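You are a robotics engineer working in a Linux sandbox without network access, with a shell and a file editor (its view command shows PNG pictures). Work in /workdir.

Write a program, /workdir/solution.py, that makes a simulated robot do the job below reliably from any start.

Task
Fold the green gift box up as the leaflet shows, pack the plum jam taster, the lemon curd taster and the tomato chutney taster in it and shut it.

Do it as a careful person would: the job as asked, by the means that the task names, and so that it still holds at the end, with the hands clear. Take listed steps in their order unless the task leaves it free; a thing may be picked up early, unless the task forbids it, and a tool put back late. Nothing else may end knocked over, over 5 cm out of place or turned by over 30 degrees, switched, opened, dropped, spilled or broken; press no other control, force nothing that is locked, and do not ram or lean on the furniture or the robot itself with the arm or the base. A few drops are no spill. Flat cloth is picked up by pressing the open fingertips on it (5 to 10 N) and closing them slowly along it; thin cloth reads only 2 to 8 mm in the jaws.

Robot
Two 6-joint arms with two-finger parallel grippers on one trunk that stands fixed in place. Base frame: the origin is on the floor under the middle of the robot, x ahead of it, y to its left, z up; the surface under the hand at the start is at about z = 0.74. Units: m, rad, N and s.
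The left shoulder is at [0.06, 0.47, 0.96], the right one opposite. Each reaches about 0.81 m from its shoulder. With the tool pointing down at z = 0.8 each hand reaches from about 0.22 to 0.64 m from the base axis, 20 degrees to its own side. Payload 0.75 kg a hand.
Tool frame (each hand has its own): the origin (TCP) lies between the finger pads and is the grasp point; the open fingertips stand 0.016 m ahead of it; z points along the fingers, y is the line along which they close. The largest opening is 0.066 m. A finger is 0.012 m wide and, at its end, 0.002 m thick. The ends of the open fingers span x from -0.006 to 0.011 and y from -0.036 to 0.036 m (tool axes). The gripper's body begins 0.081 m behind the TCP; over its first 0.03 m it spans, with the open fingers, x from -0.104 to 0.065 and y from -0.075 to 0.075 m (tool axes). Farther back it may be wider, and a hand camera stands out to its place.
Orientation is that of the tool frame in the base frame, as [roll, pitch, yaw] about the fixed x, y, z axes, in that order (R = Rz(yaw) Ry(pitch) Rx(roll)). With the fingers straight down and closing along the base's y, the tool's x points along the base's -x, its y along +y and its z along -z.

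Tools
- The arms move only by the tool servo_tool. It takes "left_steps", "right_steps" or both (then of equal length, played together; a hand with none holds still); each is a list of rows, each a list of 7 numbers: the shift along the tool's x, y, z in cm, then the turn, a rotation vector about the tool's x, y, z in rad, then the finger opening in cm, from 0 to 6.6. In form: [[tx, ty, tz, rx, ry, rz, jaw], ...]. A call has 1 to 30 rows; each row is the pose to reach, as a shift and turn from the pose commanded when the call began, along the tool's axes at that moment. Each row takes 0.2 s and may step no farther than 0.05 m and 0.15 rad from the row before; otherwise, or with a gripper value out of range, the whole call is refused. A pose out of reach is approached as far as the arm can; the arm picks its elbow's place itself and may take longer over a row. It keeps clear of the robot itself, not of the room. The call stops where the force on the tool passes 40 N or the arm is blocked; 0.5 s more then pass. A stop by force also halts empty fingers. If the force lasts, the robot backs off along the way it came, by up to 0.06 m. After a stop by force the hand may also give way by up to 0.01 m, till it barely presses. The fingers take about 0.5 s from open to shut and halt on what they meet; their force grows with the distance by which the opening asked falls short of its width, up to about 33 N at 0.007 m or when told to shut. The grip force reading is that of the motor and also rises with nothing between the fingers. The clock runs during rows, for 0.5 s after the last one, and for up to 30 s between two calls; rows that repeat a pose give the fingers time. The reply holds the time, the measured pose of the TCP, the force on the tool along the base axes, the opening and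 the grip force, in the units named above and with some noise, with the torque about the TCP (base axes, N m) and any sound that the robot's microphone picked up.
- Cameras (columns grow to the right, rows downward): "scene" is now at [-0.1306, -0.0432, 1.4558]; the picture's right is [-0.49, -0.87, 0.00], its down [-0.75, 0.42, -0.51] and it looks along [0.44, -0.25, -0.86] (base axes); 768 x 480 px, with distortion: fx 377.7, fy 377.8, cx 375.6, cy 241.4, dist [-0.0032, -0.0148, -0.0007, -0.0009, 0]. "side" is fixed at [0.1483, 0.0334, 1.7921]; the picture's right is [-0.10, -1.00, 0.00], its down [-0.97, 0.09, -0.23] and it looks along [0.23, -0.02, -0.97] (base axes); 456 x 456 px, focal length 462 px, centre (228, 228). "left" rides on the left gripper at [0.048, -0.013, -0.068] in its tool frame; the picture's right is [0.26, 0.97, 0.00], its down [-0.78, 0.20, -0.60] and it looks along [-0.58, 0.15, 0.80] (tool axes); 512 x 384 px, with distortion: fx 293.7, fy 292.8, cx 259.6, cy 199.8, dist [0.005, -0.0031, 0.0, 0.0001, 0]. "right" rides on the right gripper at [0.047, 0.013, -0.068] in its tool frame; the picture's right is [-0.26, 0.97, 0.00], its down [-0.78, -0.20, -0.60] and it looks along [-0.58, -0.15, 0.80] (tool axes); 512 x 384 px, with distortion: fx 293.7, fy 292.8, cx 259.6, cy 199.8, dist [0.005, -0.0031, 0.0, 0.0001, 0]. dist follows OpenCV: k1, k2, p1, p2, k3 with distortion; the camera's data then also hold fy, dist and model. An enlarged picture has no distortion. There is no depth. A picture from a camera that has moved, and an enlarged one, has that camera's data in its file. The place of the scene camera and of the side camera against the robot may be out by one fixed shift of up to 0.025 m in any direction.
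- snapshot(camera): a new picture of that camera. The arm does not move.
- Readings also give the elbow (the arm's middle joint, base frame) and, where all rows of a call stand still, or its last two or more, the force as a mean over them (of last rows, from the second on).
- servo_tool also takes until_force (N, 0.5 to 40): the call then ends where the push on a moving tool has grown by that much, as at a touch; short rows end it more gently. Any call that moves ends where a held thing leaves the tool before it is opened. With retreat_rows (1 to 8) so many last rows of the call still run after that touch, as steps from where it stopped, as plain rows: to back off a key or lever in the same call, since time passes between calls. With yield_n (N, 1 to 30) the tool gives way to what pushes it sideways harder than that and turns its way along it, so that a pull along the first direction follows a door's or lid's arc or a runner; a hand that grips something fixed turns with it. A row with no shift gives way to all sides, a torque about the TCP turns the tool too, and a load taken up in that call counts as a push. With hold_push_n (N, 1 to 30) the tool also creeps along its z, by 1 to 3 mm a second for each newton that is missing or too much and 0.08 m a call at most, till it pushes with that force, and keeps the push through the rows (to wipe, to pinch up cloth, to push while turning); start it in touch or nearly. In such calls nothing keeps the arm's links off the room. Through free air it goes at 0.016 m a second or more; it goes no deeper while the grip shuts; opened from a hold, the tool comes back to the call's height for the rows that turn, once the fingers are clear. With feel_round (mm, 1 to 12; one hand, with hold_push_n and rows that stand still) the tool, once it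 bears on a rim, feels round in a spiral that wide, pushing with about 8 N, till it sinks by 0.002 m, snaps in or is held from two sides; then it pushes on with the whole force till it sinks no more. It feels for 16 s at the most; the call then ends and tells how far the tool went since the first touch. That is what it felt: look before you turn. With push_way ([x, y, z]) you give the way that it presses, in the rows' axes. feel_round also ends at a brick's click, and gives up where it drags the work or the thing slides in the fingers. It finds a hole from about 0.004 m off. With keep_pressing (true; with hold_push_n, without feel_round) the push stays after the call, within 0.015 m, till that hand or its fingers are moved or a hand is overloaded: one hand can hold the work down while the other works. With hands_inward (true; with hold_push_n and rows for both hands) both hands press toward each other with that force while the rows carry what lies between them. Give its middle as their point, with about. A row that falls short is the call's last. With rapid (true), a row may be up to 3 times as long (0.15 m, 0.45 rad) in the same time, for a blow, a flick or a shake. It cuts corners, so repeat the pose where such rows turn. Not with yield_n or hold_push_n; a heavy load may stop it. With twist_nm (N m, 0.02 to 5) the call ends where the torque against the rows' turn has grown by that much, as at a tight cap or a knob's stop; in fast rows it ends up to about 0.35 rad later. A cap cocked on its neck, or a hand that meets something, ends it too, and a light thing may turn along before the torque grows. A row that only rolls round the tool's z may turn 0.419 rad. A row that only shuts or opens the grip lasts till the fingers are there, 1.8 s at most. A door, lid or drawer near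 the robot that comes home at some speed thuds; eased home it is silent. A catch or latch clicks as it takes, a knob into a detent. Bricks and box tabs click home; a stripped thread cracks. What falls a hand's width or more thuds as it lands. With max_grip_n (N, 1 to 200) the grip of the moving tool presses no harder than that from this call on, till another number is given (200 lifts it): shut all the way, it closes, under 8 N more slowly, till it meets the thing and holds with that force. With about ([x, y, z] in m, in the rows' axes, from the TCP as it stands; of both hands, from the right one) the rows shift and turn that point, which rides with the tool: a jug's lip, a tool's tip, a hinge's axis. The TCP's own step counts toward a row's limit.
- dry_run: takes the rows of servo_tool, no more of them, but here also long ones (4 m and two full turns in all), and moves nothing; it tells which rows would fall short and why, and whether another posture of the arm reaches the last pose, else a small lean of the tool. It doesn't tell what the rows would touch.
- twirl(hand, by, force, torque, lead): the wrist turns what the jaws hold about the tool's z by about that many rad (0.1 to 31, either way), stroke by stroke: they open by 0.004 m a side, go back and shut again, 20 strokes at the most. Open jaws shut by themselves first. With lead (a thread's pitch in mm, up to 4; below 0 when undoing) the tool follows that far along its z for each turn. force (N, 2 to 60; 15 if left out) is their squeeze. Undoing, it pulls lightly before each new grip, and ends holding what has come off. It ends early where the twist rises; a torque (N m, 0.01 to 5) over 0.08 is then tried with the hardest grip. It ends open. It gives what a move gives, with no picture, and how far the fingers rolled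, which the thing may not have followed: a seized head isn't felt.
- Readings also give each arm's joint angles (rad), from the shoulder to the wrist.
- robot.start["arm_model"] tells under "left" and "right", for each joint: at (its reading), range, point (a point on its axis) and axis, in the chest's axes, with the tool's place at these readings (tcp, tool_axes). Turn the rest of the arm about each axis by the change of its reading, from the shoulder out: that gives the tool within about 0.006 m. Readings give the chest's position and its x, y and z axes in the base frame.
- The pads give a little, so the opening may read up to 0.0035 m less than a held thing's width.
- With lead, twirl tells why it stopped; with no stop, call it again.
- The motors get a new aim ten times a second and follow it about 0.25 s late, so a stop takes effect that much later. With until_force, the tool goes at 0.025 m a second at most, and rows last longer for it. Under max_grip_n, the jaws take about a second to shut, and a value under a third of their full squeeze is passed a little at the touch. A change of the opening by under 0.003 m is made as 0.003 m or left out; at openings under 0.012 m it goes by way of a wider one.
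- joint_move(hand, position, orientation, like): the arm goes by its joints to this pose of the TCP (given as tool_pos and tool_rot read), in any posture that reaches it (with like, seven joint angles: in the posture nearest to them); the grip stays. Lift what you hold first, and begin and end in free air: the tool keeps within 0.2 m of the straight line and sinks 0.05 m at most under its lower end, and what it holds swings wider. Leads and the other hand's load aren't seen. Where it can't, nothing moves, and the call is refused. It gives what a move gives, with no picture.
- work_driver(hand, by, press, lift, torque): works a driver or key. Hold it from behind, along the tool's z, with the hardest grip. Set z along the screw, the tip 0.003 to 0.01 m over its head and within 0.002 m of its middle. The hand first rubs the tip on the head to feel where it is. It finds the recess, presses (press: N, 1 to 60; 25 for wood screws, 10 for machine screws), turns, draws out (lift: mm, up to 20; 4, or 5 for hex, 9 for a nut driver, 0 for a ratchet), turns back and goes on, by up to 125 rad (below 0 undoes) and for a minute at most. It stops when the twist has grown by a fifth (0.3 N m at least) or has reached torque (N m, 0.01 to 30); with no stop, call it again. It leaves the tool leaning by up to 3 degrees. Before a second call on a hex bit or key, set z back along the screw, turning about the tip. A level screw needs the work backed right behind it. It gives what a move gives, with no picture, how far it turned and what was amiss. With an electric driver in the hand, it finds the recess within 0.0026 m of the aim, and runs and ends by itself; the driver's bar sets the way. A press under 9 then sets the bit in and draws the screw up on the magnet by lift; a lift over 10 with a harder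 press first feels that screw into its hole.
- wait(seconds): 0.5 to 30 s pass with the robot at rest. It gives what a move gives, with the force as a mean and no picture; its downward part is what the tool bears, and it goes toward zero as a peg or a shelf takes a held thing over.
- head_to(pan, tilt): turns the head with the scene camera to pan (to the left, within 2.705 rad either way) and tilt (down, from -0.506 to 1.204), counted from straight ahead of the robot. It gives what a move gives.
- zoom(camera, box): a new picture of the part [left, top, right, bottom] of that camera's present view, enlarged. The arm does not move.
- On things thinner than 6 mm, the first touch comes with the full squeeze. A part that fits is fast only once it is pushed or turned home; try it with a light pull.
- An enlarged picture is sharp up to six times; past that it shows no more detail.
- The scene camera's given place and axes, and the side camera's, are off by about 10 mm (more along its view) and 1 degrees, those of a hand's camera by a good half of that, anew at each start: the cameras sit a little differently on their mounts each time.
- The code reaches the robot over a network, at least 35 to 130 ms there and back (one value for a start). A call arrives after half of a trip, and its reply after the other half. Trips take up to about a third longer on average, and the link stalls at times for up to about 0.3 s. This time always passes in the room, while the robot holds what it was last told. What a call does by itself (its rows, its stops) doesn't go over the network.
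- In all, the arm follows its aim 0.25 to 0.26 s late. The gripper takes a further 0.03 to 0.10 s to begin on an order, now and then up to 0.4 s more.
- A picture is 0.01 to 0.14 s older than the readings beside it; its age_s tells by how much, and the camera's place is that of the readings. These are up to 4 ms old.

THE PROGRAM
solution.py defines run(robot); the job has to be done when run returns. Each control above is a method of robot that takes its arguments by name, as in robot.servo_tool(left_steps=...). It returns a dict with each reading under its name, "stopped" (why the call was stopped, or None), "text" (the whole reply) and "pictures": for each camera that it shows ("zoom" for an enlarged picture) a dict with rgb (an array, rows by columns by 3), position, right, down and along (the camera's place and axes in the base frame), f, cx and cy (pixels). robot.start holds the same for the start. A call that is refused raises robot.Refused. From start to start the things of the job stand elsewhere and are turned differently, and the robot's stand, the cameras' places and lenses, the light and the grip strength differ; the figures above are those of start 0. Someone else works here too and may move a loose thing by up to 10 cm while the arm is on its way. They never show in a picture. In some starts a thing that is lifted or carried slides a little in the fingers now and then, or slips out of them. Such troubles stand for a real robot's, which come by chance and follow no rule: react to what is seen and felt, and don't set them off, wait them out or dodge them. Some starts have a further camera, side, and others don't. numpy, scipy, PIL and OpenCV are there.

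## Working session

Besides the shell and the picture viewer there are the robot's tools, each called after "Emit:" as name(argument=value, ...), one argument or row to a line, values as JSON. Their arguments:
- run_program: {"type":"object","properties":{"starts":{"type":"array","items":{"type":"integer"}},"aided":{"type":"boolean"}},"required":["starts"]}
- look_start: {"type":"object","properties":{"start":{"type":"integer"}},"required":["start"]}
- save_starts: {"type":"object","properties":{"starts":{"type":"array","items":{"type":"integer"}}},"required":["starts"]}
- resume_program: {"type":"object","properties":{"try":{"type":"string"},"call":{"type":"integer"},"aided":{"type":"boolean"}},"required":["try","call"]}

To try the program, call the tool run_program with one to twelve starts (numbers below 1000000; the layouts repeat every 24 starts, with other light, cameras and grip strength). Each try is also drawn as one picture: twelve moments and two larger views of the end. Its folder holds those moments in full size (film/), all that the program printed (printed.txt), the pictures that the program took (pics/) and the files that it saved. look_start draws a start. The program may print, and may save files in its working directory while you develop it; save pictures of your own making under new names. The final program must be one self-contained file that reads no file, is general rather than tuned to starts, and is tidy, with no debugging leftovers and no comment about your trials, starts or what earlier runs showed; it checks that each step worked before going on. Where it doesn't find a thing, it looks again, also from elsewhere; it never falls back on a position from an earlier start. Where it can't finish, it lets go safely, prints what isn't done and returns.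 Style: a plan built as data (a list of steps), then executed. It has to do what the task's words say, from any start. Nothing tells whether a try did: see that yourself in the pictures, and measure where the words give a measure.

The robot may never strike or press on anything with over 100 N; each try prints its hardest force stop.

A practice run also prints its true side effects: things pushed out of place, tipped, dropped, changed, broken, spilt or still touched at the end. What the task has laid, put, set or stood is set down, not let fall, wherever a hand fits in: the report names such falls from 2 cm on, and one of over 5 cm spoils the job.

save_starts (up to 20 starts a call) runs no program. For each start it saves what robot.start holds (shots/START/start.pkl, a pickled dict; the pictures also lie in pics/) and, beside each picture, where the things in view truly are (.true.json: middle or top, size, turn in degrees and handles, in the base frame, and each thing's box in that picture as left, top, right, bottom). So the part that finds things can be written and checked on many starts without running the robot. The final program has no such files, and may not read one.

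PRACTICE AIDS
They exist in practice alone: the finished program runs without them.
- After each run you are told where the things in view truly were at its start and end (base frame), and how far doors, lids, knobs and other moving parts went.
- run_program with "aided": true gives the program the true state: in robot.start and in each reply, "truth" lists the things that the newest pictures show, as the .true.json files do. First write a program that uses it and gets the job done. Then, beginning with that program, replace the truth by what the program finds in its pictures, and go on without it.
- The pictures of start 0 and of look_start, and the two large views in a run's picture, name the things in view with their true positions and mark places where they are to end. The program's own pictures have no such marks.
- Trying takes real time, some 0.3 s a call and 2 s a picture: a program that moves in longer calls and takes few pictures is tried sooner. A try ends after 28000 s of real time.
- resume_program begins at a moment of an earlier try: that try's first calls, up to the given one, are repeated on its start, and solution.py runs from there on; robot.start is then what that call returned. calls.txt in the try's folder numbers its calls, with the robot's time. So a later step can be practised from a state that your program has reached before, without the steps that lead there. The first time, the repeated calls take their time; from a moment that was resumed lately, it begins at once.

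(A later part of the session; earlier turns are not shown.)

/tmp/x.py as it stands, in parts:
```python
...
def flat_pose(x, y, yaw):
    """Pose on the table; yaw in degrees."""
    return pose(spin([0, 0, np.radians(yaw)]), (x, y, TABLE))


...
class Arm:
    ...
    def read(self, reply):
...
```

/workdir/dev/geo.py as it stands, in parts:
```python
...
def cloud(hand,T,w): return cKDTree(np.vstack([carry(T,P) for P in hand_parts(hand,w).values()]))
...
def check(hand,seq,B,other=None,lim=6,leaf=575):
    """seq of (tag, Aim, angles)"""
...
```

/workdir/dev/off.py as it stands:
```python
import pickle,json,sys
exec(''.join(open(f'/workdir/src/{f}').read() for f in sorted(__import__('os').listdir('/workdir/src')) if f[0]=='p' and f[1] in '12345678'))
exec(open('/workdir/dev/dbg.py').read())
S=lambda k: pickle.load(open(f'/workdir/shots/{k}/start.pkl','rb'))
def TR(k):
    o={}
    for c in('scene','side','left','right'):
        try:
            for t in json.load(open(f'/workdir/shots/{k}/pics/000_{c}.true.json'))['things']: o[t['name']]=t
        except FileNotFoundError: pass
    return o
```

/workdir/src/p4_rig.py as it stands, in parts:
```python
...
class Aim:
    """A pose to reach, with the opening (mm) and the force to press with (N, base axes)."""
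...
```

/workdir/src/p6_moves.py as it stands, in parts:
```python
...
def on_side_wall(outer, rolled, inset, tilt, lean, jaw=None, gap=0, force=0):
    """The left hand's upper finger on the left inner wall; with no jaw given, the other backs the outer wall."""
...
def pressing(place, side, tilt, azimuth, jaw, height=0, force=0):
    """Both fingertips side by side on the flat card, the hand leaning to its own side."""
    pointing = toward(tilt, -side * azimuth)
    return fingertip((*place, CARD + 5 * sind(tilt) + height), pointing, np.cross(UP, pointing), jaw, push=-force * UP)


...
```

```bash
cd /workdir && cat dev/dbg.py
```

```text
import pickle
np.set_printoptions(linewidth=200, suppress=True, precision=1)
def short(n): return ''.join(w[0] for w in n.split()[3:])
def truth_box(reply):
    b=[t for t in reply['truth'] if t['name']=='green gift box'][0]
    return flat_pose(b['centre'][0]*1000,b['centre'][1]*1000,b['yaw']+90),b
def truth_angles(reply,keys=None):
    o={short(t['name']):round(t['now'],1) for t in reply.get('truth',[]) if 'now' in t}
    return ' '.join(f'{k}={v}' for k,v in sorted(o.items()) if (keys is None and abs(v)>=0.5) or (keys and k in keys))
PARK={'left':np.array([-0.1,-0.35,1.9,0,1.55,-0.1]),'right':np.array([-0.1,-0.35,1.9,0,1.55,-0.1])}
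class Exp:
    def __init__(s,robot,cal=True):
        s.rig=Rig(robot); s.robot=robot; s.B=truth_box(robot.start)[0]; s.log=[]
    def calibrate(s):
        rig=s.rig
        rig.turn_head(carry(s.B,(30,0,0)))
        views={h:[] for h in HANDS}
        for h in HANDS: rig.swing(h,PARK[h])
        for h,sg in(('left',1),('right',-1)):
            arm=rig.arms[h]
            for tip,tilt,az,roll,jaw in [((-90,60,150),0,0,0,66),((-60,90,110),30,-90,40,66),((-60,110,110),40,-90,-30,66),((20,110,130),20,-120,80,66),((-90,40,120),15,-90,-30,40)]:
                T=s.B@hand_pose(np.array(tip)*(1,sg,1),toward(tilt,az*sg),np.array([0,1.,0]))@pose(spin([0,0,np.radians(roll*sg)]))
                rig.move({h:[Aim(T,jaw)]},pace=38,free=True)
                views[h].append(rig.look(h))
            rig.swing(h,PARK[h])
            arm.mount=fit_mount(views[h])
            for v in views[h]:
                _,v.rim=fit_blank(v,inv(v.read_pose@arm.mount)@s.B)
        B,res=calibrate(list(rig.arms.values()),views,s.B)
        print('cal',res,[len(v.rim[0]) for h in HANDS for v in views[h]],(inv(s.B)@B)[:3,3],yaw_of(B)-yaw_of(s.B))
        s.B=B
        for a in rig.arms.values(): a.read(rig.reply); a.goal=a.true_pose(a.want)
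        v=rig.look_at(carry(B,BLANK_RIM[0])); T,_=fit_blank(v,inv(v.pose)@B); rig.scene_error=inv(v.given)@B@inv(T)
        rig.scene.pose=rig.scene.given@rig.scene_error
        pickle.dump(dict(B=B,se=rig.scene_error,arms={h:(a.offset,a.droop,a.mount,a.learnt) for h,a in rig.arms.items()}),open('cal.pkl','wb'))
    def aim(s,tip,z,y,jaw=None,finger=0,push=(0,0,0)):
        return Aim(s.B@hand_pose(np.array(tip,float),z,np.array(y,float),finger),jaw,s.B[:3,:3]@np.array(push,float))
    def go(s,left=None,right=None,settle=False,**kw):
        P={h:(v if isinstance(v,list) else [v]) for h,v in(('left',left),('right',right)) if v is not None}
        s.rig.move(P,free=settle,**kw)
        if settle: s.rig.settle(list(P))
    def show(s,tag,hands='l',finger=0,keys=None):
        out=tag
        for h in HANDS:
            a=s.rig.arms[h]
            if h[0] in hands:
                out+=f" {h[0]} goal{np.round(tip_of(inv(s.B)@a.goal,finger)).astype(int)} at{tip_of(inv(s.B)@a.pose,finger)} F{np.round(s.B[:3,:3].T@a.force).astype(int)}"
                s.log.append(dict(tag=tag,h=h,q=a.q,want=a.want,slip=a.slip,push=a.push,F=a.force,M=s.rig.reply[h+'_ft_torque']))
        T,b=truth_box(s.rig.reply)
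        print(out,'| box',np.round(carry(inv(s.B),np.array(b['centre'])*1000)).astype(int),round(yaw_of(T)-yaw_of(s.B)),b['tilt'],truth_angles(s.rig.reply,keys))
    def look(s,at=(0,0,30),w=130):
        return s.rig.look_at(carry(s.B,np.array(at)+np.array([[0,w,0],[0,-w,0]])))
class Counted:
    def __init__(s,robot,n=0): s.__dict__.update(robot=robot,n=n)
    def __getattr__(s,k):
        v=getattr(s.robot,k)
        if k in('start','Refused'): return v
        def f(**kw):
            s.n+=1
            r=v(**kw)
            if r.get('stopped'): print('STOP',s.n,r['stopped'][:70])
            m=[l for l in r.get('text','').split('\n') if k in('servo_tool','wait') and not l.startswith(('time','left','right','chest','head pan','stopped'))]
            if m: print('HEARD',s.n,str(m)[:120])
            return r
        return f
import sys, io
class _P(pickle.Pickler):
    def persistent_id(s,o):
        if isinstance(o,Counted): return ('robot',)
        if isinstance(o,type) and globals().get(o.__name__) is o: return ('cls',o.__name__)
        return None
def save(obj,robot,tag=''):
    with open(f'ck{robot.n}.pkl','wb') as f: _P(f).dump(obj)
    print('CK',robot.n,tag)
def load(run,n,robot):
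    c=Counted(robot,n)
    class U(pickle.Unpickler):
        def persistent_load(s,p): return c if p[0]=='robot' else globals()[p[1]]
    d=U(open(f'/workdir/runs/{run}/ck{n}.pkl','rb')).load()
    if robot is not None:
        old=d.rig.reply; d.rig.note(robot.start)
        if 'truth' in robot.start and 'truth' in old:
            a,b=truth_box(old)[0],truth_box(robot.start)[0]
            if apart(a,b)[0]>2.5: print('REPLAY DIFFERS',b[:2,3]-a[:2,3])
    return d,c
def relocate(d,guess=None,quiet=False):
    rig=d.rig; B=d.B if guess is None else guess
    view=rig.look_at(carry(B,BLANK_RIM[0])*1.0)
    points,along,outward=BLANK_RIM
    x=np.zeros(3); C=inv(view.pose)
    at_=lambda x: C@B@twist([x[0],x[1],0,0,0,x[2]])
    for reach in(30,20,12,8,5,3,3):
        M=at_(x); at,normal=view.normals(carry(M,points),along@M[:3,:3].T,outward@M[:3,:3].T)
        found,score=find_edges(view.green,at,normal,reach,card_to_wood); g=score>1
        res=lambda x: np.sum((view.pixels(carry(at_(x),points[g]))-found[g])*normal[g],1)
        x,_=solve_robust(res,x,np.array([15,15,0.05]),max(0.7,reach/3))
    d.B=B@twist([x[0],x[1],0,0,0,x[2]])
    T=truth_box(rig.reply)[0]
    if not quiet: print('box',d.B[:2,3],round(yaw_of(d.B),1),'truth',T[:2,3],round(yaw_of(T)),'n',int(np.sum(np.abs(res(x))<1.2)))
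def away(d,*hands):
    for h in hands or HANDS: d.rig.swing(h,PARK[h])
def turn2(d,to,P=16,u=-5):
    def A(B,sg,z,f=0):
        tilt=10 if sg>0 else 28
        return Aim(B@hand_pose(np.array([u,sg*135,z]),toward(tilt,-90*sg),np.array([sg*1.,0,0])),50,(0,0,-f))
    both=lambda L,**k: d.go(left=[A(B,1,z,f) for B,z,f in L],right=[A(B,-1,z,f) for B,z,f in L],**k)
    B=d.B; obst(d)
    for h,sg in(('left',1),('right',-1)): d.rig.travel(h,[A(B,sg,130).pose,A(B,sg,4).pose,A(to,sg,4).pose,A(to,sg,130).pose])
    both([(B,12,0)],settle=True)
    both([(B,4,0),(B,4,P)],pace=6)
    d.rig.follow({h:[A(blend(B,to,t),SG[h],4,P) for t in(.25,.5,.75,1)] for h in HANDS},6,14,np.array([1,1,0]))
    both([(to,4,0),(to,15,0),(to,130,0)],pace=20)
def true_box(d):
    d.B=truth_box(d.rig.reply)[0]; print('box',d.B[:2,3],yaw_of(d.B))
def lift(d,hand,dz=120):
    T=d.rig.arms[hand].goal
    d.go(**{hand:[Aim(T),Aim(pose(p=(0,0,12))@T),Aim(pose(p=(0,0,dz))@T@pose(p=(0,0,-20)))]},pace=20)
def placed(B,a): return Aim(B@a.pose,a.jaw,B[:3,:3]@a.push)
def play(d,hand,aims,**k): d.go(**{hand:[placed(d.B,a) for a in aims]},**k)
def obst(d):
    d.ang={**getattr(d,'ang',{}),**angles_now(d)}; d.rig.obstacle=box_points(d.B,d.ang)
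def park(d,*hands):
    for h in hands: obst(d); d.rig.park(h)
def goto(d,hand,*aims): obst(d); d.rig.travel(hand,[d.B@a.pose for a in aims])
def dwell(d,t=8): d.rig.note(d.robot.wait(seconds=t))
def hook(d,hand,E,top,key,F=5):
  got=lambda: (obst(d),round(sum(d.ang[k] for k in key),1))[1]
  def seat(F):
    play(d,hand,[E.at_rim(0,5,5)],settle=True)
    play(d,hand,[E.at_rim(0,4,0.3)]+[E.at_rim(0,0,0.3,f,1) for f in(1,F/2,F)],pace=1.5)
  for attempt in range(3):
    tb(d); goto(d,hand,E.at_rim(0,5,120),E.at_rim(0),E.behind(top)); seat(F)
    play(d,hand,[E.at_rim(a,squeeze=F) for a in(3,19)],pace=0.9,ease=0.008); g1=got(); dwell(d,5); g1b=got()
    play(d,hand,[E.at_rim(12,squeeze=F/2),E.at_rim(8,2),E.at_rim(6,6)],pace=2,ease=0.004); g2=got(); seat(4)
    play(d,hand,[E.at_rim(4,0,-1,4),E.behind(12,squeeze=4),E.behind(20,squeeze=3)],pace=1.5,ease=0.008); g3=got()
    play(d,hand,[E.behind(a,squeeze=2) for a in np.linspace(26,top,5)],pace=5)
    print('hook',key[0],g1,g1b,g2,g3,got())
    if got()>top-22: return
    play(d,hand,[E.behind(top,10),drawn_back(E.behind(top,10),0,60)])
  raise Failed('hook')
def unhook(d,hand,E,top):
    play(d,hand,[E.behind(top-10),E.behind(top/2,4),E.behind(top/3,14),drawn_back(E.behind(top/3,14),0,70)],pace=8)
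def need(d,**kw):
    obst(d)
    for k,v in kw.items():
        if NAMES[k] not in angles_now(d): peek(d,NAMES[k])
        if d.ang[NAMES[k]]<v: raise Failed(f'{k}={d.ang[NAMES[k]]}')
def press(d,hand,place,tilt,az,jaw,P=24,H=(0,0,0)):
    A=lambda h,f=0: pressing(place,1 if hand=='left' else -1,tilt,az,jaw,h,f)
    goto(d,hand,drawn_back(A(0),20,120),A(0)); play(d,hand,[A(10)],settle=True); play(d,hand,[A(0),A(0,18)],pace=4)
    regulate(d,hand,18,H)
def regulate(d,hand,P,H=(0,0,0),want=29):
    arm=d.rig.arms[hand]; L=[]
    for _ in range(4):
        lack=want-norm(arm.force); L.append(round(norm(arm.force)))
        if abs(lack)<2.5 and len(L)>1: break
        P=np.clip(P+0.55*lack,10,32); d.go(**{hand:[Aim(arm.goal,None,d.B[:3,:3]@H-P*UP)]})
    print('pin',L,round(P),arm.force)
NAMES={'fw':'front','bw':'back','l':'lid','tf':'flap'}
for _s in('left','right'): NAMES.update({_s[0]+'fe':_s+' front ear',_s[0]+'be':_s+' back ear',_s[0]+'ow':_s+' outer',_s[0]+'wt':_s+' top',_s[0]+'iw':_s+' inner',_s[0]+'lw':_s+' wing'})
def angles_now(d): return {NAMES[short(t['name'])]:t['now'] for t in d.rig.reply.get('truth',[]) if 'now' in t}
def tb(d): d.B=truth_box(d.rig.reply)[0]
def grip(d,hand): return f"w{d.rig.arms[hand].width:.1f} g{d.rig.reply[hand+'_gripper_force']:.0f}"
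SG={'left':1,'right':-1}
def sided(hand,L): return [mirrored(a,SG[hand]) for a in L]
def firm(d,hand,aims,pace=7,limit=6,**k): d.rig.follow({hand:[placed(d.B,a) for a in aims]},pace,limit,**k)
_show=Exp.show
def note(d,hand,tag,K=None,finger=0):
    a=d.rig.arms[hand]; T,b=truth_box(d.rig.reply); R=d.B[:3,:3].T
    print(tag,f"w{a.width:.0f}",np.round(tip_of(inv(d.B)@a.goal,finger)).astype(int),'miss',R@d.rig.miss(hand),'push',np.round(R@a.push).astype(int),'F',round(norm(a.force)),round(norm(d.rig.arms[HANDS[hand=='left']].force)),'box',np.round(carry(inv(d.B),np.array(b['centre'])*1000)).astype(int),round(yaw_of(T)-yaw_of(d.B)),b['tilt'],truth_angles(d.rig.reply,K))
def snap(d,tag):
    obst(d); B=truth_box(d.rig.reply)[0]; v=d.rig.look_at(box_points(B,d.ang)[::7])
    pickle.dump(dict(rgb=v.rgb,pose=v.pose,focal=v.focal,centre=v.centre,B=B,ang=dict(d.ang),now=angles_now(d),tilt=truth_box(d.rig.reply)[1]['tilt'],balls=[a.balls(a.q) for a in d.rig.arms.values()]),open(f'snap{d.robot.n}_{tag}.pkl','wb'))
def ear(d,hand,wall,hold=False,each=False):
    K=(wall[0]+'w',hand[0]+wall[0]+'e','l',hand[0]+'lw')
    a=76 if wall=='back' else 82
    A=lambda *L: sided(hand,[at_ear(wall,a+s[0],*s[1:]) for s in L])
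    n=lambda t: note(d,hand,t,K)
    first=A((0,70,44,22,1),(0,46,44,22,1)); bend=A((0,44,78,-12,1),(0,38,93,-27,1),(0,24,104,-38,1),(0,6,108,-42,1),(0,-10,106,-40,1))
    again=A((0,60,106,-40,1),(2,58,24,20)); D=-16 if wall=='back' else -19; over=A((2,20,24,20),(3,2,28,20),(5,D,26,14),(8,D,12,1.5)); out=A((8,D,44,8),(4,62,44,12))
    up=A((16,-19,10,1.5),(24,-19,10,1.5)) if hold else []
    top=drawn_back(first[0],10,110)
    goto(d,hand,top,*first,*bend,*again,*over,*up,*out); play(d,hand,first[:1],settle=True); play(d,hand,first[1:],pace=10)
    for b in bend:
        firm(d,hand,[b])
        if each: n('bend')
    dwell(d,2)
    play(d,hand,again,pace=15,settle=True)
    for o in over:
        firm(d,hand,[o])
        if each or o is over[-1]: n('over')
    if hold: return
    dwell(d); play(d,hand,out+[drawn_back(out[-1],10,110)],pace=12); n('out'); need(d,**{K[1]:75})
def sideK(hand): return tuple(hand[0]+k for k in('ow','wt','iw','be','fe'))+('fw','bw')
def side1(d,hand,lean=0):
    s=SG[hand]; n=lambda t: note(d,hand,t,sideK(hand))
    E=Edge((5,s*165.1),s*V,61.6,-1)
    hook(d,hand,E,62,[hand+' top',hand+' inner',hand+' outer']); dwell(d,3); unhook(d,hand,E,62); n('off')
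    A=lambda *L: sided(hand,[on_side_wall(*s[:4],lean,*s[4:]) for s in L])
    first=A((0,20,14,42,0,24),(0,20,14,42,0)); up=A((15,24,16,45,0),(35,28,16,45,10),(55,34,16,45,35),(75,45,18,45,55),(80,52,18,45,58))
    goto(d,hand,drawn_back(first[0],20,70),*first,*up); play(d,hand,first[:1],settle=True); play(d,hand,first[1:],pace=6)
    firm(d,hand,up); dwell(d); n('dwelt')
    back=A((60,36,18,45,40),(45,22,18,45,30,12))
    play(d,hand,back+[drawn_back(back[-1],20,60)],pace=10); n('out')
def carry_box(d,to,fw=84):
    A=lambda j,more=0: at_front_wall(fw+more,j); B=d.B; obst(d)
    d.rig.travel('left',[B@drawn_back(A(36),0,110).pose,B@A(36).pose,to@A(0).pose,to@drawn_back(A(36),0,110).pose])
    play(d,'left',[drawn_back(A(36),35)],settle=True); play(d,'left',[A(36)],settle=True); play(d,'left',[A(0),A(0)]); note(d,'left','grip',('fw',))
    d.rig.follow({'left':[placed(to,A(0))]},8,4); d.B=to; note(d,'left','carried',('fw',))
    play(d,'left',[A(0,9)],pace=5); play(d,'left',[A(36,4),A(36,4),drawn_back(A(36),35),drawn_back(A(36),35,80)],pace=15); note(d,'left','off',('fw',))
def side2(d,hand,lean=33,each=True):
    n=lambda t: note(d,hand,t,sideK(hand))
    A=lambda *L: sided(hand,[on_side_wall(*s[:4],lean,*s[4:]) for s in L])
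    first=A((45,22,18,45,30,14)); up=A((55,34,16,45,35),(75,45,18,45,55),(84,62,18,45,58),(88,80,20,35),(90,100,20,25),(90,125,20,12),(90,150,20,4),(90,170,18,0),(90,180,18,0))
    goto(d,hand,drawn_back(first[0],20,60),*first,*up); play(d,hand,first,settle=True)
    if each: save(d,d.robot,'at side')
    for i,a in enumerate(up):
        firm(d,hand,[a],limit=6)
        if each and i>3: n('up')
        if norm(d.rig.miss(hand))>14: raise Failed('roll')
    play(d,hand,[Aim(a.pose,5)]*3); n('pinch '+grip(d,hand)); dwell(d,2); play(d,hand,[Aim(a.pose,24)]*2); n('open')
    play(d,hand,[drawn_back(Aim(a.pose,24),70)],pace=12); n('out')
def hold_back(d,P=8,top=91):
    A=lambda a: Aim(at_ear('back',a,-19,10,1.5).pose,11.5,-P*UP); K=('bw','lbe','l','llw','fw')
    play(d,'left',[A(72)]); lift(d,'right'); note(d,'left','alone',K)
    firm(d,'left',[A(82),A(top)],ways=np.array([1,1,0])); note(d,'left','held',K)
def back_wall(d,to):
    K=('bw','l','llw','lbe'); n=lambda t: note(d,'left',t,K)
    E=Edge((85,90),V,51.5,1)
    under=[fork(0,-58,0,-33,60),fork(0,-7,0,-33,60)]
    up=[fork(*s) for s in[(10,-7,4,-35,20),(25,-7,12,-31,5),(45,-7,17,-15,5),(60,-7,17,0,5),(72,-7,17,8,6),(76,20,17,6,8),(85,20,17,4,8)]]
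    over=[fork(a,20,17,l,0,(-H,0,-P)) for a,l,H,P in[(85,4,4,12),(97,5,3.5,12),(108,5,2,11),(120,6,0.5,10),(131,6,-1,9)]]
    hook(d,'left',E,46,['left back ear']); unhook(d,'left',E,46); n('off')
    goto(d,'left',drawn_back(fork(0,-66,0,-33,60),0,60),*under,*up,*over)
    play(d,'left',[drawn_back(fork(0,-66,0,-33,60),0,12),drawn_back(fork(0,-64,0,-33,60),0,2)],settle=True)
    play(d,'left',under,pace=6); n('in')
    firm(d,'left',up); n('up')
    back_over(d,to)
def back_over(d,to):
    K=('bw','l','llw','lbe'); n=lambda t: note(d,'left',t,K)
    over=[fork(a,20,17,l,0,(-H,0,-P)) for a,l,H,P in[(85,4,4,12),(97,5,3.5,12),(108,5,2,11),(120,6,0.5,10),(131,6,-1,9)]]
    play(d,'left',[fork(85,20,17,4,0,(-4,0,0))]*4+over[:1]); n('grip')
    lift(d,'right'); park(d,'right'); n('alone')
    firm(d,'left',over[1:],ways=np.array([1,1,0]),limit=5)
    dwell(d); n('dwelt')
    play(d,'left',[fork(110,20,17,5,0,(0,0,-8)),fork(90,20,17,4,0,(0,0,-4)),fork(80,20,17,3,0)],pace=8); n('back')
    d.rig.follow({'left':[placed(to,fork(80,20,17,3,0))]},8,4); d.B=to; n('carried')
    play(d,'left',[fork(72,20,17,0,30)]*2+[fork(72,-70,18,0,30),drawn_back(fork(72,-70,18,0,30),0,90)],pace=12); n('off')
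def front_wall(d):
    K=('fw','bw','l','lfe','rfe','rbe','rlw'); n=lambda t: note(d,'left',t,K)
    Q=E=Edge((-56.5,-30),-U,64,-1)
    hook(d,'left',E,75,['front'],7)
    firm(d,'left',[Q.behind(a) for a in(95,115,135,142,149)],limit=10)
    dwell(d); n('dwelt')
    play(d,'left',[Q.behind(a) for a in(125,105,85)]+[Q.behind(76,6),drawn_back(Q.behind(76,6),0,90)],pace=10); n('out'); need(d,fw=60)
def drag_to(d,A):
    for _ in range(3):
        dist,turn=apart(d.B,A)
        if dist<6 and turn<0.05: break
        turn2(d,A); park(d,'left','right'); relocate(d,A)
def fresh(robot):
    robot=Counted(robot); d=Exp(robot); d.calibrate(); return d,robot
def hold_lid(d,a=71,top=91,P=8):
    K=('bw','l','llw','fw'); A=at_lid_foot
    goto(d,'left',drawn_back(A(a,44,-70),0,60),A(a,44,-70),A(a,44),A(top,0))
    play(d,'left',[A(a,44,-70)],settle=True); play(d,'left',[A(a,44)],pace=15,settle=True); play(d,'left',[A(a,0)]*3); note(d,'left','gripped',K)
    firm(d,'left',[A(82,0,push=-P/2*UP),A(top,0,push=-P*UP)],ways=np.array([1,1,0])); note(d,'left','held',K)
def peek(d,name):
    P=carry(d.B@frame(name,d.ang),face_points(PANELS[name],20)); px=d.rig.scene.project(P).mean(0)
    r=d.robot.zoom(camera='scene',box=[float(x) for x in(px[0]-24,px[1]-15,px[0]+24,px[1]+15)])
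    d.ang.update({NAMES[short(t['name'])]:t['now'] for t in r.get('truth',[]) if 'now' in t})
def guarded(d,f):
    try: f()
    except Failed as e:
        import traceback; print('FAILED',e,[t.name for t in traceback.extract_tb(e.__traceback__)][1:]); save(d,d.robot,'failed')
def hand_zoom(d,hand,pts):
    v=d.rig.look(hand); px=v.project(carry(d.B,np.array(pts,float))); lo,hi=px.min(0),px.max(0); m=(lo+hi)/2; h=max((hi-lo)[0]/512,(hi-lo)[1]/384,1/6)*np.array([256,192])
    m=np.clip(m,h,np.array([512,384])-h)
    return d.robot.zoom(camera=hand,box=[float(x) for x in(*(m-h),*(m+h))])
def peer(d,hand,eye,at,up=UP):
    z=unit(np.array(at,float)-eye); x=unit(np.cross(z,up)); C=d.B@pose(np.c_[x,np.cross(z,x),z],eye)
    for flip in(0,np.pi):
        T=C@pose(spin([0,0,flip]))@inv(d.rig.arms[hand].mount)
        if d.rig.arms[hand].posture([T]) is not None: break
    obst(d); d.rig.travel(hand,[T]); d.go(**{hand:[Aim(T,66)]})
```

```bash
cd /workdir && cat src/p2_vision.py src/p3_box.py src/p5_find.py && cat dev/geo.py && cat dev/t21.py && ls start0/pics runs | tail -20
```

```text
# ---------------------------------------------------------------- pictures

class View:
    """A picture with its camera; given is the camera's pose as the robot tells it."""

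    def __init__(self, picture):
        self.rgb = picture["rgb"]
        axes = np.c_[picture["right"], picture["down"], picture["along"]]
        self.given = pose(spin(rotvec(axes)), 1000 * np.array(picture["position"]))
        self.pose = self.given
        self.focal = np.array([picture["f"], picture.get("fy", picture["f"])])
        self.centre = np.array([picture["cx"], picture["cy"]])
        self.dist = picture.get("dist")
        smooth = cv2.GaussianBlur(self.rgb.astype(np.float32), (0, 0), 0.8)
        self.smooth = smooth
        self.green = (smooth[..., 1] - smooth[..., 0]) / (smooth.sum(-1) + 40)
        self.bright = smooth.max(-1)

    def pixels(self, points):
        """Where points, given in the camera's axes, show."""
        xy = points[..., :2] / np.maximum(points[..., 2:], 1.0)
        if self.dist is not None:
            k1, k2, p1, p2, _ = self.dist
            x, y = xy[..., 0], xy[..., 1]
            r2 = np.minimum(x * x + y * y, 2)
            gain = 1 + k1 * r2 + k2 * r2 * r2
            xy = np.stack([x * gain + 2 * p1 * x * y + p2 * (r2 + 2 * x * x),
                           y * gain + p1 * (r2 + 2 * y * y) + 2 * p2 * x * y], -1)
        return self.centre + self.focal * xy

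    def project(self, points):
        return self.pixels(carry(inv(self.pose), points))

    def on_level(self, pixels, z):
        """The points at height z that show at these pixels."""
        xy = (np.asarray(pixels, float) - self.centre) / self.focal
        for _ in range(3):
            xy = xy + (pixels - self.pixels(np.insert(xy, 2, 1, -1))) / self.focal
        rays = np.insert(xy, 2, 1, -1) @ self.pose[:3, :3].T
        return self.pose[:3, 3] + rays * (z - self.pose[2, 3]) / rays[..., 2:]

    def normals(self, points, along, outward):
        """Pixels of edge points (camera axes) and the edges' outward normals in the picture."""
        at = self.pixels(points)
        tangent = self.pixels(points + 0.1 * along) - at
        normal = np.c_[tangent[:, 1], -tangent[:, 0]] / (norm(tangent, axis=1)[:, None] + 1e-9)
        side = np.sum(normal * (self.pixels(points + 0.1 * outward) - at), 1)
        return at, normal * np.where(side < 0, -1, 1)[:, None]


def find_edges(channel, at, normal, reach, rate):
    """Search along each normal for the step that rate() likes best; gives its pixel and its score."""
    steps = np.arange(-reach - 3, reach + 3.1, 0.5)
    line = at[:, None] + steps[None, :, None] * normal[:, None]
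    profile = map_coordinates(channel, [line[..., 1], line[..., 0]], order=1, cval=np.nan)
    inside, outside = profile[:, :-12], profile[:, 12:]
    score = np.nan_to_num(rate(inside, outside, profile[:, 8:-4] - profile[:, 4:-8]))
    score = score * np.exp(-0.5 * (steps[6:-6] / reach) ** 2)
    rows, best = np.arange(len(at)), score.argmax(1)
    window = profile[rows[:, None], best[:, None] + np.arange(13)]
    share = (window - window[:, -1:]) / (window[:, :1] - window[:, -1:] + 1e-9)
    shift = np.nan_to_num(steps[best] - 0.25 + 0.5 * np.clip(share, 0, 1).sum(1))
    return at + shift[:, None] * normal, score[rows, best]


def card_to_wood(inside, outside, step):
    return -step / 0.02 * ((inside > 0.03) & (outside < -0.045))


def finger_to_light(inside, outside, step):
    return step / (inside + outside + 10) / 0.08 * ((inside < 60) & (outside > 1.5 * inside + 15))


def finger_edges(width):
    """Points on the fingertips' outline as a hand's camera sees it, with directions along and outward."""
    points, along, outward = [], [], []
    for side in (1, -1):
        outer = np.array([8.15, side * (width / 2 + 2.15), 16])
        inner = np.array([8.15, side * width / 2, 16])
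        back = np.array([-1.6, side * width / 2, 16])
        for a, b, out, n in ((outer, outer + 34 * np.array([0.21, side * 0.42, -1]), (1, 0, 0.3), 14),
                             (inner, back, (0, -side, 0.3), 8),
                             (back, back + 34 * np.array([-0.35, side * 0.09, -1]), (-1, -side, 0), 14)):
            for t in np.linspace(0.12, 0.88, n):
                points.append(a + t * (b - a))
                along.append(unit(b - a))
                outward.append(out)
    return np.array(points), np.array(along), np.array(outward, float)


def fit_mount(views):
    """The true pose of a hand's camera in its tool frame, from the outline of its own fingers."""
    nominal = inv(inv(views[0].read_pose) @ views[0].given)
    models = [finger_edges(view.width) for view in views]
    prior, x = np.array([3.5, 3.5, 7, 0.007, 0.007, 0.007]), np.zeros(6)
    for reach in (45, 30, 20, 10, 6, 4, 3):
        M, seen = twist(x) @ nominal, []
        for view, (points, along, outward) in zip(views, models):
            at, normal = view.normals(carry(M, points), along @ M[:3, :3].T, outward @ M[:3, :3].T)
            found, score = find_edges(view.bright, at, normal, reach, finger_to_light)
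            seen.append((view, points[score > 1], found[score > 1], normal[score > 1]))

        def residual(x):
            M = twist(x) @ nominal
            return np.concatenate([np.sum((v.pixels(carry(M, p)) - f) * n, 1) for v, p, f, n in seen])

        x, _ = solve_robust(residual, x, prior, max(0.7, reach / 4), 2)
    if np.sum(np.abs(residual(x)) < 0.7) < 30 * len(views):
        raise Failed("the fingers do not show clearly in the hand's camera")
    return inv(twist(x) @ nominal)


# ---------------------------------------------------------------- the box

CARD = 3.0
LEFT, RIGHT = 1, -1


class Panel:
    """A piece of the blank, in the flat blank's frame: u toward the lid, v to the left, z up."""

    def __init__(self, parent, point, axis, outline):
        self.parent, self.axis = parent, np.array(axis, float)
        self.point = np.array([*point, CARD / 2])
        outline = np.array(outline, float)
        after = np.roll(outline, -1, 0)
        area = np.sum(outline[:, 0] * after[:, 1] - outline[:, 1] * after[:, 0])
        self.outline = outline if area > 0 else outline[::-1]


def both_sides(half):
    return half + [(u, -v) for u, v in half[::-1]]


def make_panels():
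    panels = {
        "floor": Panel(None, (0, 0), (0, 0, 0), both_sides([(-56.5, 93.2), (56.5, 93.2)])),
        "front": Panel("floor", (-56.5, 0), (0, 1, 0), both_sides(
            [(-110.7, 2.5), (-113.5, 7.2), (-120.5, 10), (-120.5, 90), (-56.5, 90)])),
        "back": Panel("floor", (56.5, 0), (0, -1, 0), both_sides([(56.5, 90), (121.6, 90)])),
        "lid": Panel("back", (121.6, 0), (0, -1, 0), both_sides([(121.6, 82.2), (230.7, 82.2)])),
        "flap": Panel("lid", (230.7, 0), (0, -1, 0), both_sides(
            [(230.7, 77), (267.7, 77), (276, 75.3), (283.3, 70.6), (288, 63.4), (289.7, 55)])),
    }
    for side, name in ((LEFT, "left "), (RIGHT, "right ")):
        def add(key, parent, v, outline):
            panels[name + key] = Panel(parent, (0, side * v), (side, 0, 0), [(a, side * b) for a, b in outline])

        add("front ear", "front", 90, [(-118.5, 90), (-116.5, 117), (-102, 141.5), (-63.5, 141.5), (-60, 138), (-60, 90)])
        add("back ear", "back", 90, [(119.5, 90), (117.5, 117), (103, 141.5), (63.5, 141.5), (60, 138), (60, 90)])
        add("outer", "floor", 93.2, [(-57.5, 93.2), (-57.5, 158.3), (57.5, 158.3), (57.5, 93.2)])
        add("top", name + "outer", 158.3, [(-53.5, 158.3), (-53.5, 165.1), (53.5, 165.1), (53.5, 158.3)])
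        add("inner", name + "top", 165.1, [(-53.5, 165.1), (-51.3, 226.7), (51.3, 226.7), (53.5, 165.1)])
        add("wing", "lid", 82.2, [(124, 82.2), (125, 90), (129, 100), (136, 110), (146, 120), (159, 130),
                                  (170, 137.5), (204.5, 137.5), (224.5, 82.2)])
    return panels


PANELS = make_panels()


def frame(name, angles):
    """Where a panel has gone from its place in the flat blank, with the creases at these angles."""
    panel = PANELS[name]
    if panel.parent is None:
        return np.eye(4)
    return frame(panel.parent, angles) @ hinged(panel.point, panel.axis, angles.get(name, 0.0))


def within(outline, points):
    """Which points lie in a polygon."""
    a, b = outline, np.roll(outline, -1, 0)
    u, v = points[:, :1], points[:, 1:2]
    crossed = ((a[:, 1] > v) != (b[:, 1] > v)) & (
        u < a[:, 0] + (v - a[:, 1]) * (b[:, 0] - a[:, 0]) / (b[:, 1] - a[:, 1] + 1e-12))
    return crossed.sum(1) % 2 == 1


def rim_points(panel, step=4.0):
    """Points round a panel with the rim's direction and outward normal."""
    points, along = [], []
    for a, b in zip(panel.outline, np.roll(panel.outline, -1, 0)):
        count = int(round(norm(b - a) / step))
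        for t in (np.arange(count) + 0.5) / max(count, 1):
            points.append([*(a + t * (b - a)), CARD])
            along.append([*unit(b - a), 0])
    along = np.array(along)
    return np.array(points), along, np.cross(along, (0, 0, 1))


def blank_rim():
    """The part of the flat blank's rim that has bare table beside it."""
    points, along, outward = (np.vstack(part) for part in zip(*map(rim_points, PANELS.values())))
    covered = np.any([within(panel.outline, points + d * outward) for panel in PANELS.values() for d in (1, 4, 8)], 0)
    tabs = (np.abs(points[:, 1]) > 226) & (np.abs(np.abs(points[:, 0]) - 29) < 14)
    keep = ~covered & ~tabs
    return points[keep], along[keep], outward[keep]


BLANK_RIM = blank_rim()


def face_points(panel, step):
    """A grid of points in a panel's middle plane."""
    low, high = panel.outline.min(0), panel.outline.max(0)
    axes = [np.linspace(a + 1, b - 1, 2 + int((b - a) / step)) for a, b in zip(low, high)]
    grid = np.stack(np.meshgrid(*axes, CARD / 2), -1).reshape(-1, 3)
    return grid[within(panel.outline, grid)]


def box_points(B, angles):
    return np.vstack([carry(B @ frame(name, angles), face_points(panel, 10)) for name, panel in PANELS.items()])


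def fit_blank(view, T, reaches=(40, 30, 20, 12, 8, 5, 3, 3)):
    """Refine T, the flat blank's pose in the camera's axes; also gives the rim points that were found."""
    points, along, outward = BLANK_RIM
    depth = norm(T[:3, 3])
    x, prior = np.zeros(6), np.array([15, 15, 15, 0.04, 0.04, 0.04])
    for reach in reaches:
        M = twist(x) @ T
        in_camera = carry(M, points)
        at, normal = view.normals(in_camera, along @ M[:3, :3].T, outward @ M[:3, :3].T)
        found, score = find_edges(view.green, at, normal, reach, card_to_wood)
        good = (score > 1) & (in_camera[:, 2] > 0.1 * depth)
        seen = points[good], found[good], normal[good]

        def residual(x):
            return np.sum((view.pixels(carry(twist(x) @ T, seen[0])) - seen[1]) * seen[2], 1)

        x, _ = solve_robust(residual, x, prior, max(0.7, reach / 3))
    close = np.abs(residual(x)) < 1.2
    return twist(x) @ T, tuple(part[close] for part in seen)


def calibrate(arms, views, guess):
    """Fit the arms' joint errors and the blank's place to the hands' pictures of the flat blank."""
    spread = np.r_[[0.015] * 6, 1e-6, 0.0007, 0.002, 0.006, 0.006, 0.01]
    prior = np.r_[8, 8, 1.0, 0.02, np.tile(spread, len(arms))]
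    for arm in arms:
        for view in views[arm.name]:
            view.load = arm.weight(view.q)

    def unpack(x):
        return guess @ twist([x[0], x[1], x[2], 0, 0, x[3]]), x[4:].reshape(-1, 2, 6)

    def residual(x):
        blank, errors = unpack(x)
        parts = []
        for arm, (offset, droop) in zip(arms, errors):
            for view in views[arm.name]:
                camera = arm.chain(view.q + offset + droop * view.load)[0] @ arm.mount
                points, found, normal = view.rim
                parts.append(np.sum((view.pixels(carry(inv(camera) @ blank, points)) - found) * normal, 1) / 6)
        return np.concatenate(parts)

    x = np.zeros(len(prior))
    for scale in (3, 1, 0.5):
        x, _ = solve_robust(residual, x, prior, scale)
    blank, errors = unpack(x)
    for arm, (offset, droop) in zip(arms, errors):
        arm.offset, arm.droop = offset, droop
    return blank, 6 * np.median(np.abs(residual(x)))


# ---------------------------------------------------------------- finding things

class Chart:
    """The level z as a view shows it, seen from straight above."""

    def __init__(self, view, z, low, high, step):
        self.low, self.step = np.array(low, float), step
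        x, y = np.meshgrid(np.arange(low[0], high[0], step), np.arange(low[1], high[1], step))
        self.points = np.stack([x, y, np.full_like(x, z)], -1)
        self.pixels = view.project(self.points).astype(np.float32)

    def sample(self, image):
        return cv2.remap(image.astype(np.float32), self.pixels[..., 0], self.pixels[..., 1], cv2.INTER_LINEAR)


def find_blank(view):
    """Rough pose of the flat blank, or None."""
    chart = Chart(view, TABLE + CARD, (-200, -650), (1000, 850), 5.0)
    lit = view.bright > 50
    evidence = chart.sample(1.0 * (lit & (view.green > 0.03)) - (lit & (view.green < -0.045)))
    half, best = 64, (0, None)
    for yaw in np.arange(-180, 180, 3.0):
        shape = np.zeros((2 * half + 1, 2 * half + 1), np.uint8)
        for panel in PANELS.values():
            corners = panel.outline @ flat_pose(0, 0, yaw)[:2, :2].T / chart.step + half
            cv2.fillPoly(shape, [np.int32(16 * corners)], 1, shift=4)
        pattern = 2.0 * shape - cv2.dilate(shape, np.ones((9, 9), np.uint8))
        _, score, _, corner = cv2.minMaxLoc(cv2.matchTemplate(evidence, pattern.astype(np.float32), cv2.TM_CCORR))
        if score / shape.sum() > best[0]:
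            best = score / shape.sum(), flat_pose(*(chart.low + chart.step * (np.array(corner) + half)), yaw)
    return best[1] if best[0] > 0.5 else None
exec(open('/workdir/dev/off.py').read())
from scipy.spatial import cKDTree
def boxpts(x0,x1,y0,y1,z0,z1,step=6):
    g=[np.linspace(a,b,max(2,int(abs(b-a)/step)+1)) for a,b in((x0,x1),(y0,y1),(z0,z1))]
    return np.stack(np.meshgrid(*g),-1).reshape(-1,3)
def hand_parts(hand,w):
    P={}
    for sg,n in((1,'f+'),(-1,'f-')):
        L=[]
        for dd in np.r_[np.arange(0,30,1.5),np.arange(30,62,3.)]:
            xs=np.linspace(-1.6-0.35*dd,8.15+0.21*dd,5+int(dd/6)); ys=np.linspace(w/2+0.09*dd,w/2+2.15+0.42*dd,2+int(dd/8))
            L+=[(x,sg*y,16-dd) for x in xs for y in ys]
        L=np.array(L); P[n]=L[L[:,2]<10]; P['t'+n[1]]=L[L[:,2]>=10]
        P['b'+n[1]]=boxpts(-24,24,sg*(w/2+5),sg*(w/2+27),-44,-72,4)
    P['rail']=boxpts(-12,12,-75,75,-72,-85,4)
    P['body']=boxpts(-35,35,-40,40,-81,-200,6)
    P['d405']=np.r_[boxpts(-104,-62,-21,21,-81,-115,4),boxpts(-70,-30,-15,15,-95,-120,5)]
    s=-1 if hand=='left' else 1
    P['cube']=np.r_[boxpts(40,65,s*13-10,s*13+10,-68,-92,4),boxpts(20,50,s*13-4,s*13+4,-80,-95,5)]
    return P
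def panel_dist(name,angles,pts):
    """distance of box-frame points to a panel (negative inside)"""
    p=carry(inv(frame(name,angles)),pts); o=PANELS[name].outline
    dz=np.abs(p[:,2]-1.5)-1.5
    a,b=o,np.roll(o,-1,0); e=b-a
    t=np.clip(((p[:,None,:2]-a)*e).sum(-1)/(e*e).sum(-1),0,1)
    de=norm(p[:,None,:2]-(a+t[...,None]*e),axis=-1).min(1); de=np.where(within(o,p),-de,de)
    return np.where((de<0)&(dz<0),np.maximum(de,dz),np.hypot(np.maximum(de,0),np.maximum(dz,0)))
def ab(n): return ''.join(w[0] for w in n.split()) if ' ' in n else n
def clash(hand,T,w,angles,B,lim=6,leaf=575,other=None):
    """T in base frame"""
    out=[]
    for part,P in hand_parts(hand,w).items():
        W=carry(T,P); L=carry(inv(B),W); D={}
        for n in PANELS: D[ab(n)]=panel_dist(n,angles,L).min()
        D['table']=W[:,2].min()-TABLE
        D['slab']=np.maximum(W[:,0]-177,W[:,2]-833).min()
        D['leaf']=(leaf+0.25*(W[:,2]-TABLE)-W[:,0]).min()
        if other is not None: D['hand']=other.query(W)[0].min()-8
        hit=[f'{k}{v:.0f}' for k,v in D.items() if v<(lim if part[0]!='t' else 0.5)]
        if hit: out.append(part+':'+','.join(hit))
    return ' '.join(out)
def cloud(hand,T,w): return cKDTree(np.vstack([carry(T,P) for P in hand_parts(hand,w).values()]))
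_arms={h:Arm(h,S(0)) for h in HANDS}
def check(hand,seq,B,other=None,lim=6,leaf=575):
    """seq of (tag, Aim, angles)"""
    arm=_arms[hand]; q=None; w=66; prev=None
    for tag,aim,ang in seq:
        w=aim.jaw if aim.jaw is not None else w
        if q is None: q=arm.posture([a.pose for _,a,_ in seq[[x[0] for x in seq].index(tag):]])
        else:
            for t in np.linspace(0.1,1,10):
                q=arm.reach(blend(prev,aim.pose,t),q) if q is not None else None
        prev=aim.pose
        print(f'{tag:>8}',np.round(tip_of(inv(B)@aim.pose)).astype(int),'q',None if q is None else ' '.join(f'{a:.1f}' for a in q),clash(hand,aim.pose,w,ang,B,lim,leaf,other))
def draw(items,angles,B,eye=(-330,330,330),size=420,at=(0,20,60)):
    """items: (hand,T,w); returns image"""
    eye=np.array(eye,float); z=unit(np.array(at)-eye); x=unit(np.cross(z,(0,0,1.))); y=np.cross(z,x); R=np.array([x,y,z]); sc=size/420
    img=np.full((size,size,3),235,np.uint8); zb=np.full((size,size),1e9)
    def splat(P,col):
        c=(P-at)@R.T; px=np.round(c[:,:2]*sc+size/2).astype(int); o=np.argsort(-c[:,2]); px,dz=px[o],c[o,2]
        for dx in(0,1):
          for dy in(0,1):
            X,Y=px[:,0]+dx,px[:,1]+dy; g=(X>=0)&(X<size)&(Y>=0)&(Y<size); X,Y,D=X[g],Y[g],dz[g]; g=D<zb[Y,X]
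            zb[Y[g],X[g]]=D[g]; img[Y[g],X[g]]=col
    for n,p in PANELS.items():
        lo,hi=p.outline.min(0),p.outline.max(0); g=boxpts(lo[0],hi[0],lo[1],hi[1],1.5,1.5,1.2); g=g[within(p.outline,g)]
        F=frame(n,angles); k=0.5+0.5*abs(F[:3,2]@unit([0.3,0.5,0.8])); splat(carry(F,g),np.array([90,200,110])*k)
        splat(carry(F,rim_points(p,1)[0]),(0,60,0))
    for hand,T,w in items:
        for part,P in hand_parts(hand,w).items(): splat(carry(inv(B)@T,P),{'t':(255,0,0),'f':(60,60,60),'b':(110,110,110),'r':(0,0,200),'d':(200,120,0),'c':(160,0,160)}[part[0]])
    return img
def yields(aim,angles,name,parts=('f-','b-','t-'),hand='left',rng=np.arange(-60,30,2.)):
    P=hand_parts(hand,aim.jaw); L=carry(aim.pose,np.vstack([P[k] for k in parts]))
    for a in rng:
        if panel_dist(name,{**angles,name:a},L).min()<0: return a
def qs(h,aims,B):
    arm=_arms[h]; out=[]
    q=arm.posture([B@a.pose for a in aims])
    if q is None: q=arm.inverse(B@aims[0].pose,[0.8,1.0,1.3,1.7,0.8,-2.0])
    if q is None: return None
    prev=B@aims[0].pose
    for a in aims:
        for t in np.linspace(.1,1,10):
            q=arm.inverse(blend(prev,B@a.pose,t),q)
            if q is None: return None
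            out.append(q)
        prev=B@a.pose
    out=np.array(out); return f'q1<{out[:,1].max():.2f} '+' '.join(f'{out[:,j].min():.1f}..{out[:,j].max():.1f}' for j in(3,4,5))
exec(open('/workdir/dev/geo.py').read())
B=flat_pose(336,120,1)
base={'front':78,'back':91,'left front ear':90,'left back ear':86,'right front ear':94,'right back ear':86}
check('left',[(str(s),Aim(B@at_lid_foot(*s).pose,s[1]),{**base,'back':s[0]}) for s in[(71,40,-70),(71,40),(71,3),(91,3)]],B)
other=cloud('left',B@at_lid_foot(91,3).pose,3)
L=[(45,22,18,45,30,14),(55,34,16,45,35),(75,45,18,45,55),(84,62,18,45,58),(88,80,20,35),(90,100,20,25),(90,125,20,12),(90,150,20,4),(90,170,18,0),(90,180,18,0)]
for lean in(33,):
    seq=[]
    for s in L:
        a=mirrored(on_side_wall(*s[:4],lean,*s[4:]),-1)
        seq.append((f'{s[0]},{s[1]} w{a.jaw:.0f}',Aim(B@a.pose,a.jaw),{**base,'right outer':s[0],'right top':s[1]/2,'right inner':s[1]/2}))
    check('right',seq,B,other)
069_start0
070_start0
071_start0
072_start0
073_start0
074_start0
075_start0
076_start0
077_start0
078_start0

start0/pics:
000_left.json
000_left.png
000_right.json
000_right.png
000_scene.json
000_scene.png
000_side.json
000_side.png
```

```bash
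cd /workdir && cat > dev/t22.py <<'EOF'
exec(open('/workdir/dev/geo.py').read())
B=flat_pose(336,120,1)
base={'front':87,'back':85,'left front ear':90,'left back ear':86,'right front ear':90,'right back ear':88,'right outer':90,'right top':90,'right inner':90}
for pin in [((-15,-10),18,90,10),((-10,-10),25,70,16),((5,-20),25,50,20),((10,-20),22,30,30),((0,-10),30,65,20)]:
    print(pin)
    a=pressing(pin[0],-1,*pin[1:])
    check('right',[('pin',Aim(B@a.pose,a.jaw),base)],B)
a=pressing((0,-10),-1,30,65,20)
other=cloud('right',B@a.pose,20)
L=[(0,20,14,42,0,24),(35,28,16,45,10),(55,34,16,45,35),(75,45,18,45,55),(80,52,18,45,58)]
seq=[]
for s in L:
    a=on_side_wall(*s[:4],0,*s[4:])
    seq.append((f'{s[0]},{s[1]} w{a.jaw:.0f}',Aim(B@a.pose,a.jaw),{**base,'left outer':s[0],'left top':s[1]/2,'left inner':s[1]/2}))
check('left',seq,B,other)
L=[(45,22,18,45,30,14),(55,34,16,45,35),(75,45,18,45,55),(84,62,18,45,58),(88,80,20,35),(90,100,20,25),(90,125,20,12),(90,150,20,4),(90,170,18,0),(90,180,18,0)]
for lean in(33,):
    seq=[]
    for s in L:
        a=on_side_wall(*s[:4],lean,*s[4:])
        seq.append((f'{s[0]},{s[1]} w{a.jaw:.0f}',Aim(B@a.pose,a.jaw),{**base,'left outer':s[0],'left top':s[1]/2,'left inner':s[1]/2}))
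    check('left',seq,B,other)
EOF
python3 dev/t22.py
```

```text
((-15, -10), 18, 90, 10)
     pin [-15 -10   5] q 1.1 1.1 0.8 0.2 1.0 -0.6 t+:floor0 t-:floor0 rail:lid2 cube:rfe4,ro-0,rt-1,ri1
((-10, -10), 25, 70, 16)
     pin [-10 -10   5] q 1.1 1.0 1.1 0.1 0.7 -0.2 f+:front0 t+:floor0 b+:front-1 t-:floor0 cube:front-1,rfe-1,ro-1,rt-1,ri-1
((5, -20), 25, 50, 20)
     pin [  5 -20   5] q 1.1 1.0 1.1 -0.2 0.7 0.4 t+:floor0 b+:front2 t-:floor0 b-:rt2,ri2 cube:front-1,rfe-1,ro1,rt1,ri-0
((10, -20), 22, 30, 30)
     pin [ 10 -20   5] q 1.2 1.1 0.8 -0.3 0.9 0.8 t+:floor0 t-:floor0 b-:ri5 d405:lid-1 cube:front-1
((0, -10), 30, 65, 20)
     pin [  0 -10   6] q 1.1 1.0 1.2 0.0 0.5 -0.1 f+:floor6,front5 t+:floor0 b+:front0 f-:floor6 t-:floor0 b-:rt6,ri5 body:rt6 cube:front-1,rfe-1,ro-1,rt-1,ri-1
 0,20 w0 [  5 245   8] q -0.1 0.5 2.4 1.2 0.8 -1.2 
35,28 w10 [  5 180  78] q 0.1 0.3 2.4 1.2 0.9 -0.9 f-:li0
55,34 w35 [  5 149  93] q 0.2 0.2 2.4 1.2 0.8 -0.8 f-:li3 t-:li-0
75,45 w55 [  5 110  89] q 0.3 0.3 2.3 1.3 0.8 -0.8 t-:li-0
80,52 w58 [ 5 96 84] q 0.3 0.3 2.3 1.3 0.7 -0.8 t-:li-0
45,22 w30 [  5 188  80] q 0.2 0.2 2.8 -0.7 -0.8 1.2 
55,34 w35 [  5 149  93] q 0.4 0.1 2.7 -0.5 -0.7 1.2 f-:li-0 t-:li-1
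75,45 w55 [  5 110  89] q 0.6 0.2 2.7 -0.3 -0.6 1.2 f-:li2 t-:li-1
84,62 w58 [ 5 84 76] q 0.7 0.3 2.6 -0.1 -0.7 1.1 f-:li2 t-:li-1
88,80 w52 [ 5 74 66] q 0.8 0.2 2.5 0.2 -0.5 0.8 f+:lo1 t+:lo-1 f-:li2 t-:li-1
90,100 w53 [ 5 71 54] q 0.9 0.3 2.4 0.7 -0.3 0.3 f+:lfe6,lbe5,lo2 t+:lo-1 f-:li3 t-:li-1 b-:hand6
90,125 w44 [ 5 74 43] q 1.0 0.3 2.3 1.5 -0.4 -0.6 f+:lfe5,lbe3,lo2 t+:lo-0 f-:li2 t-:li-1
90,150 w31 [ 5 80 32] q 1.0 0.4 2.3 1.8 -0.5 -0.9 f+:lfe5,lbe2,lo1 t+:lbe0,lo0 f-:li2 t-:li-1
90,170 w18 [ 5 86 25] q 1.0 0.4 2.3 1.9 -0.5 -1.0 f+:lfe4,lbe1,lo1,lt5 t+:lbe0,lo0 b+:lo5 f-:li1 t-:li-0
90,180 w10 [ 5 90 23] q 1.0 0.4 2.3 1.8 -0.5 -0.9 f+:lfe4,lbe1,lo1,lt5 t+:lbe-0,lo0 b+:lo5 f-:lfe4,lt5,li1 t-:li-0 b-:li5
```

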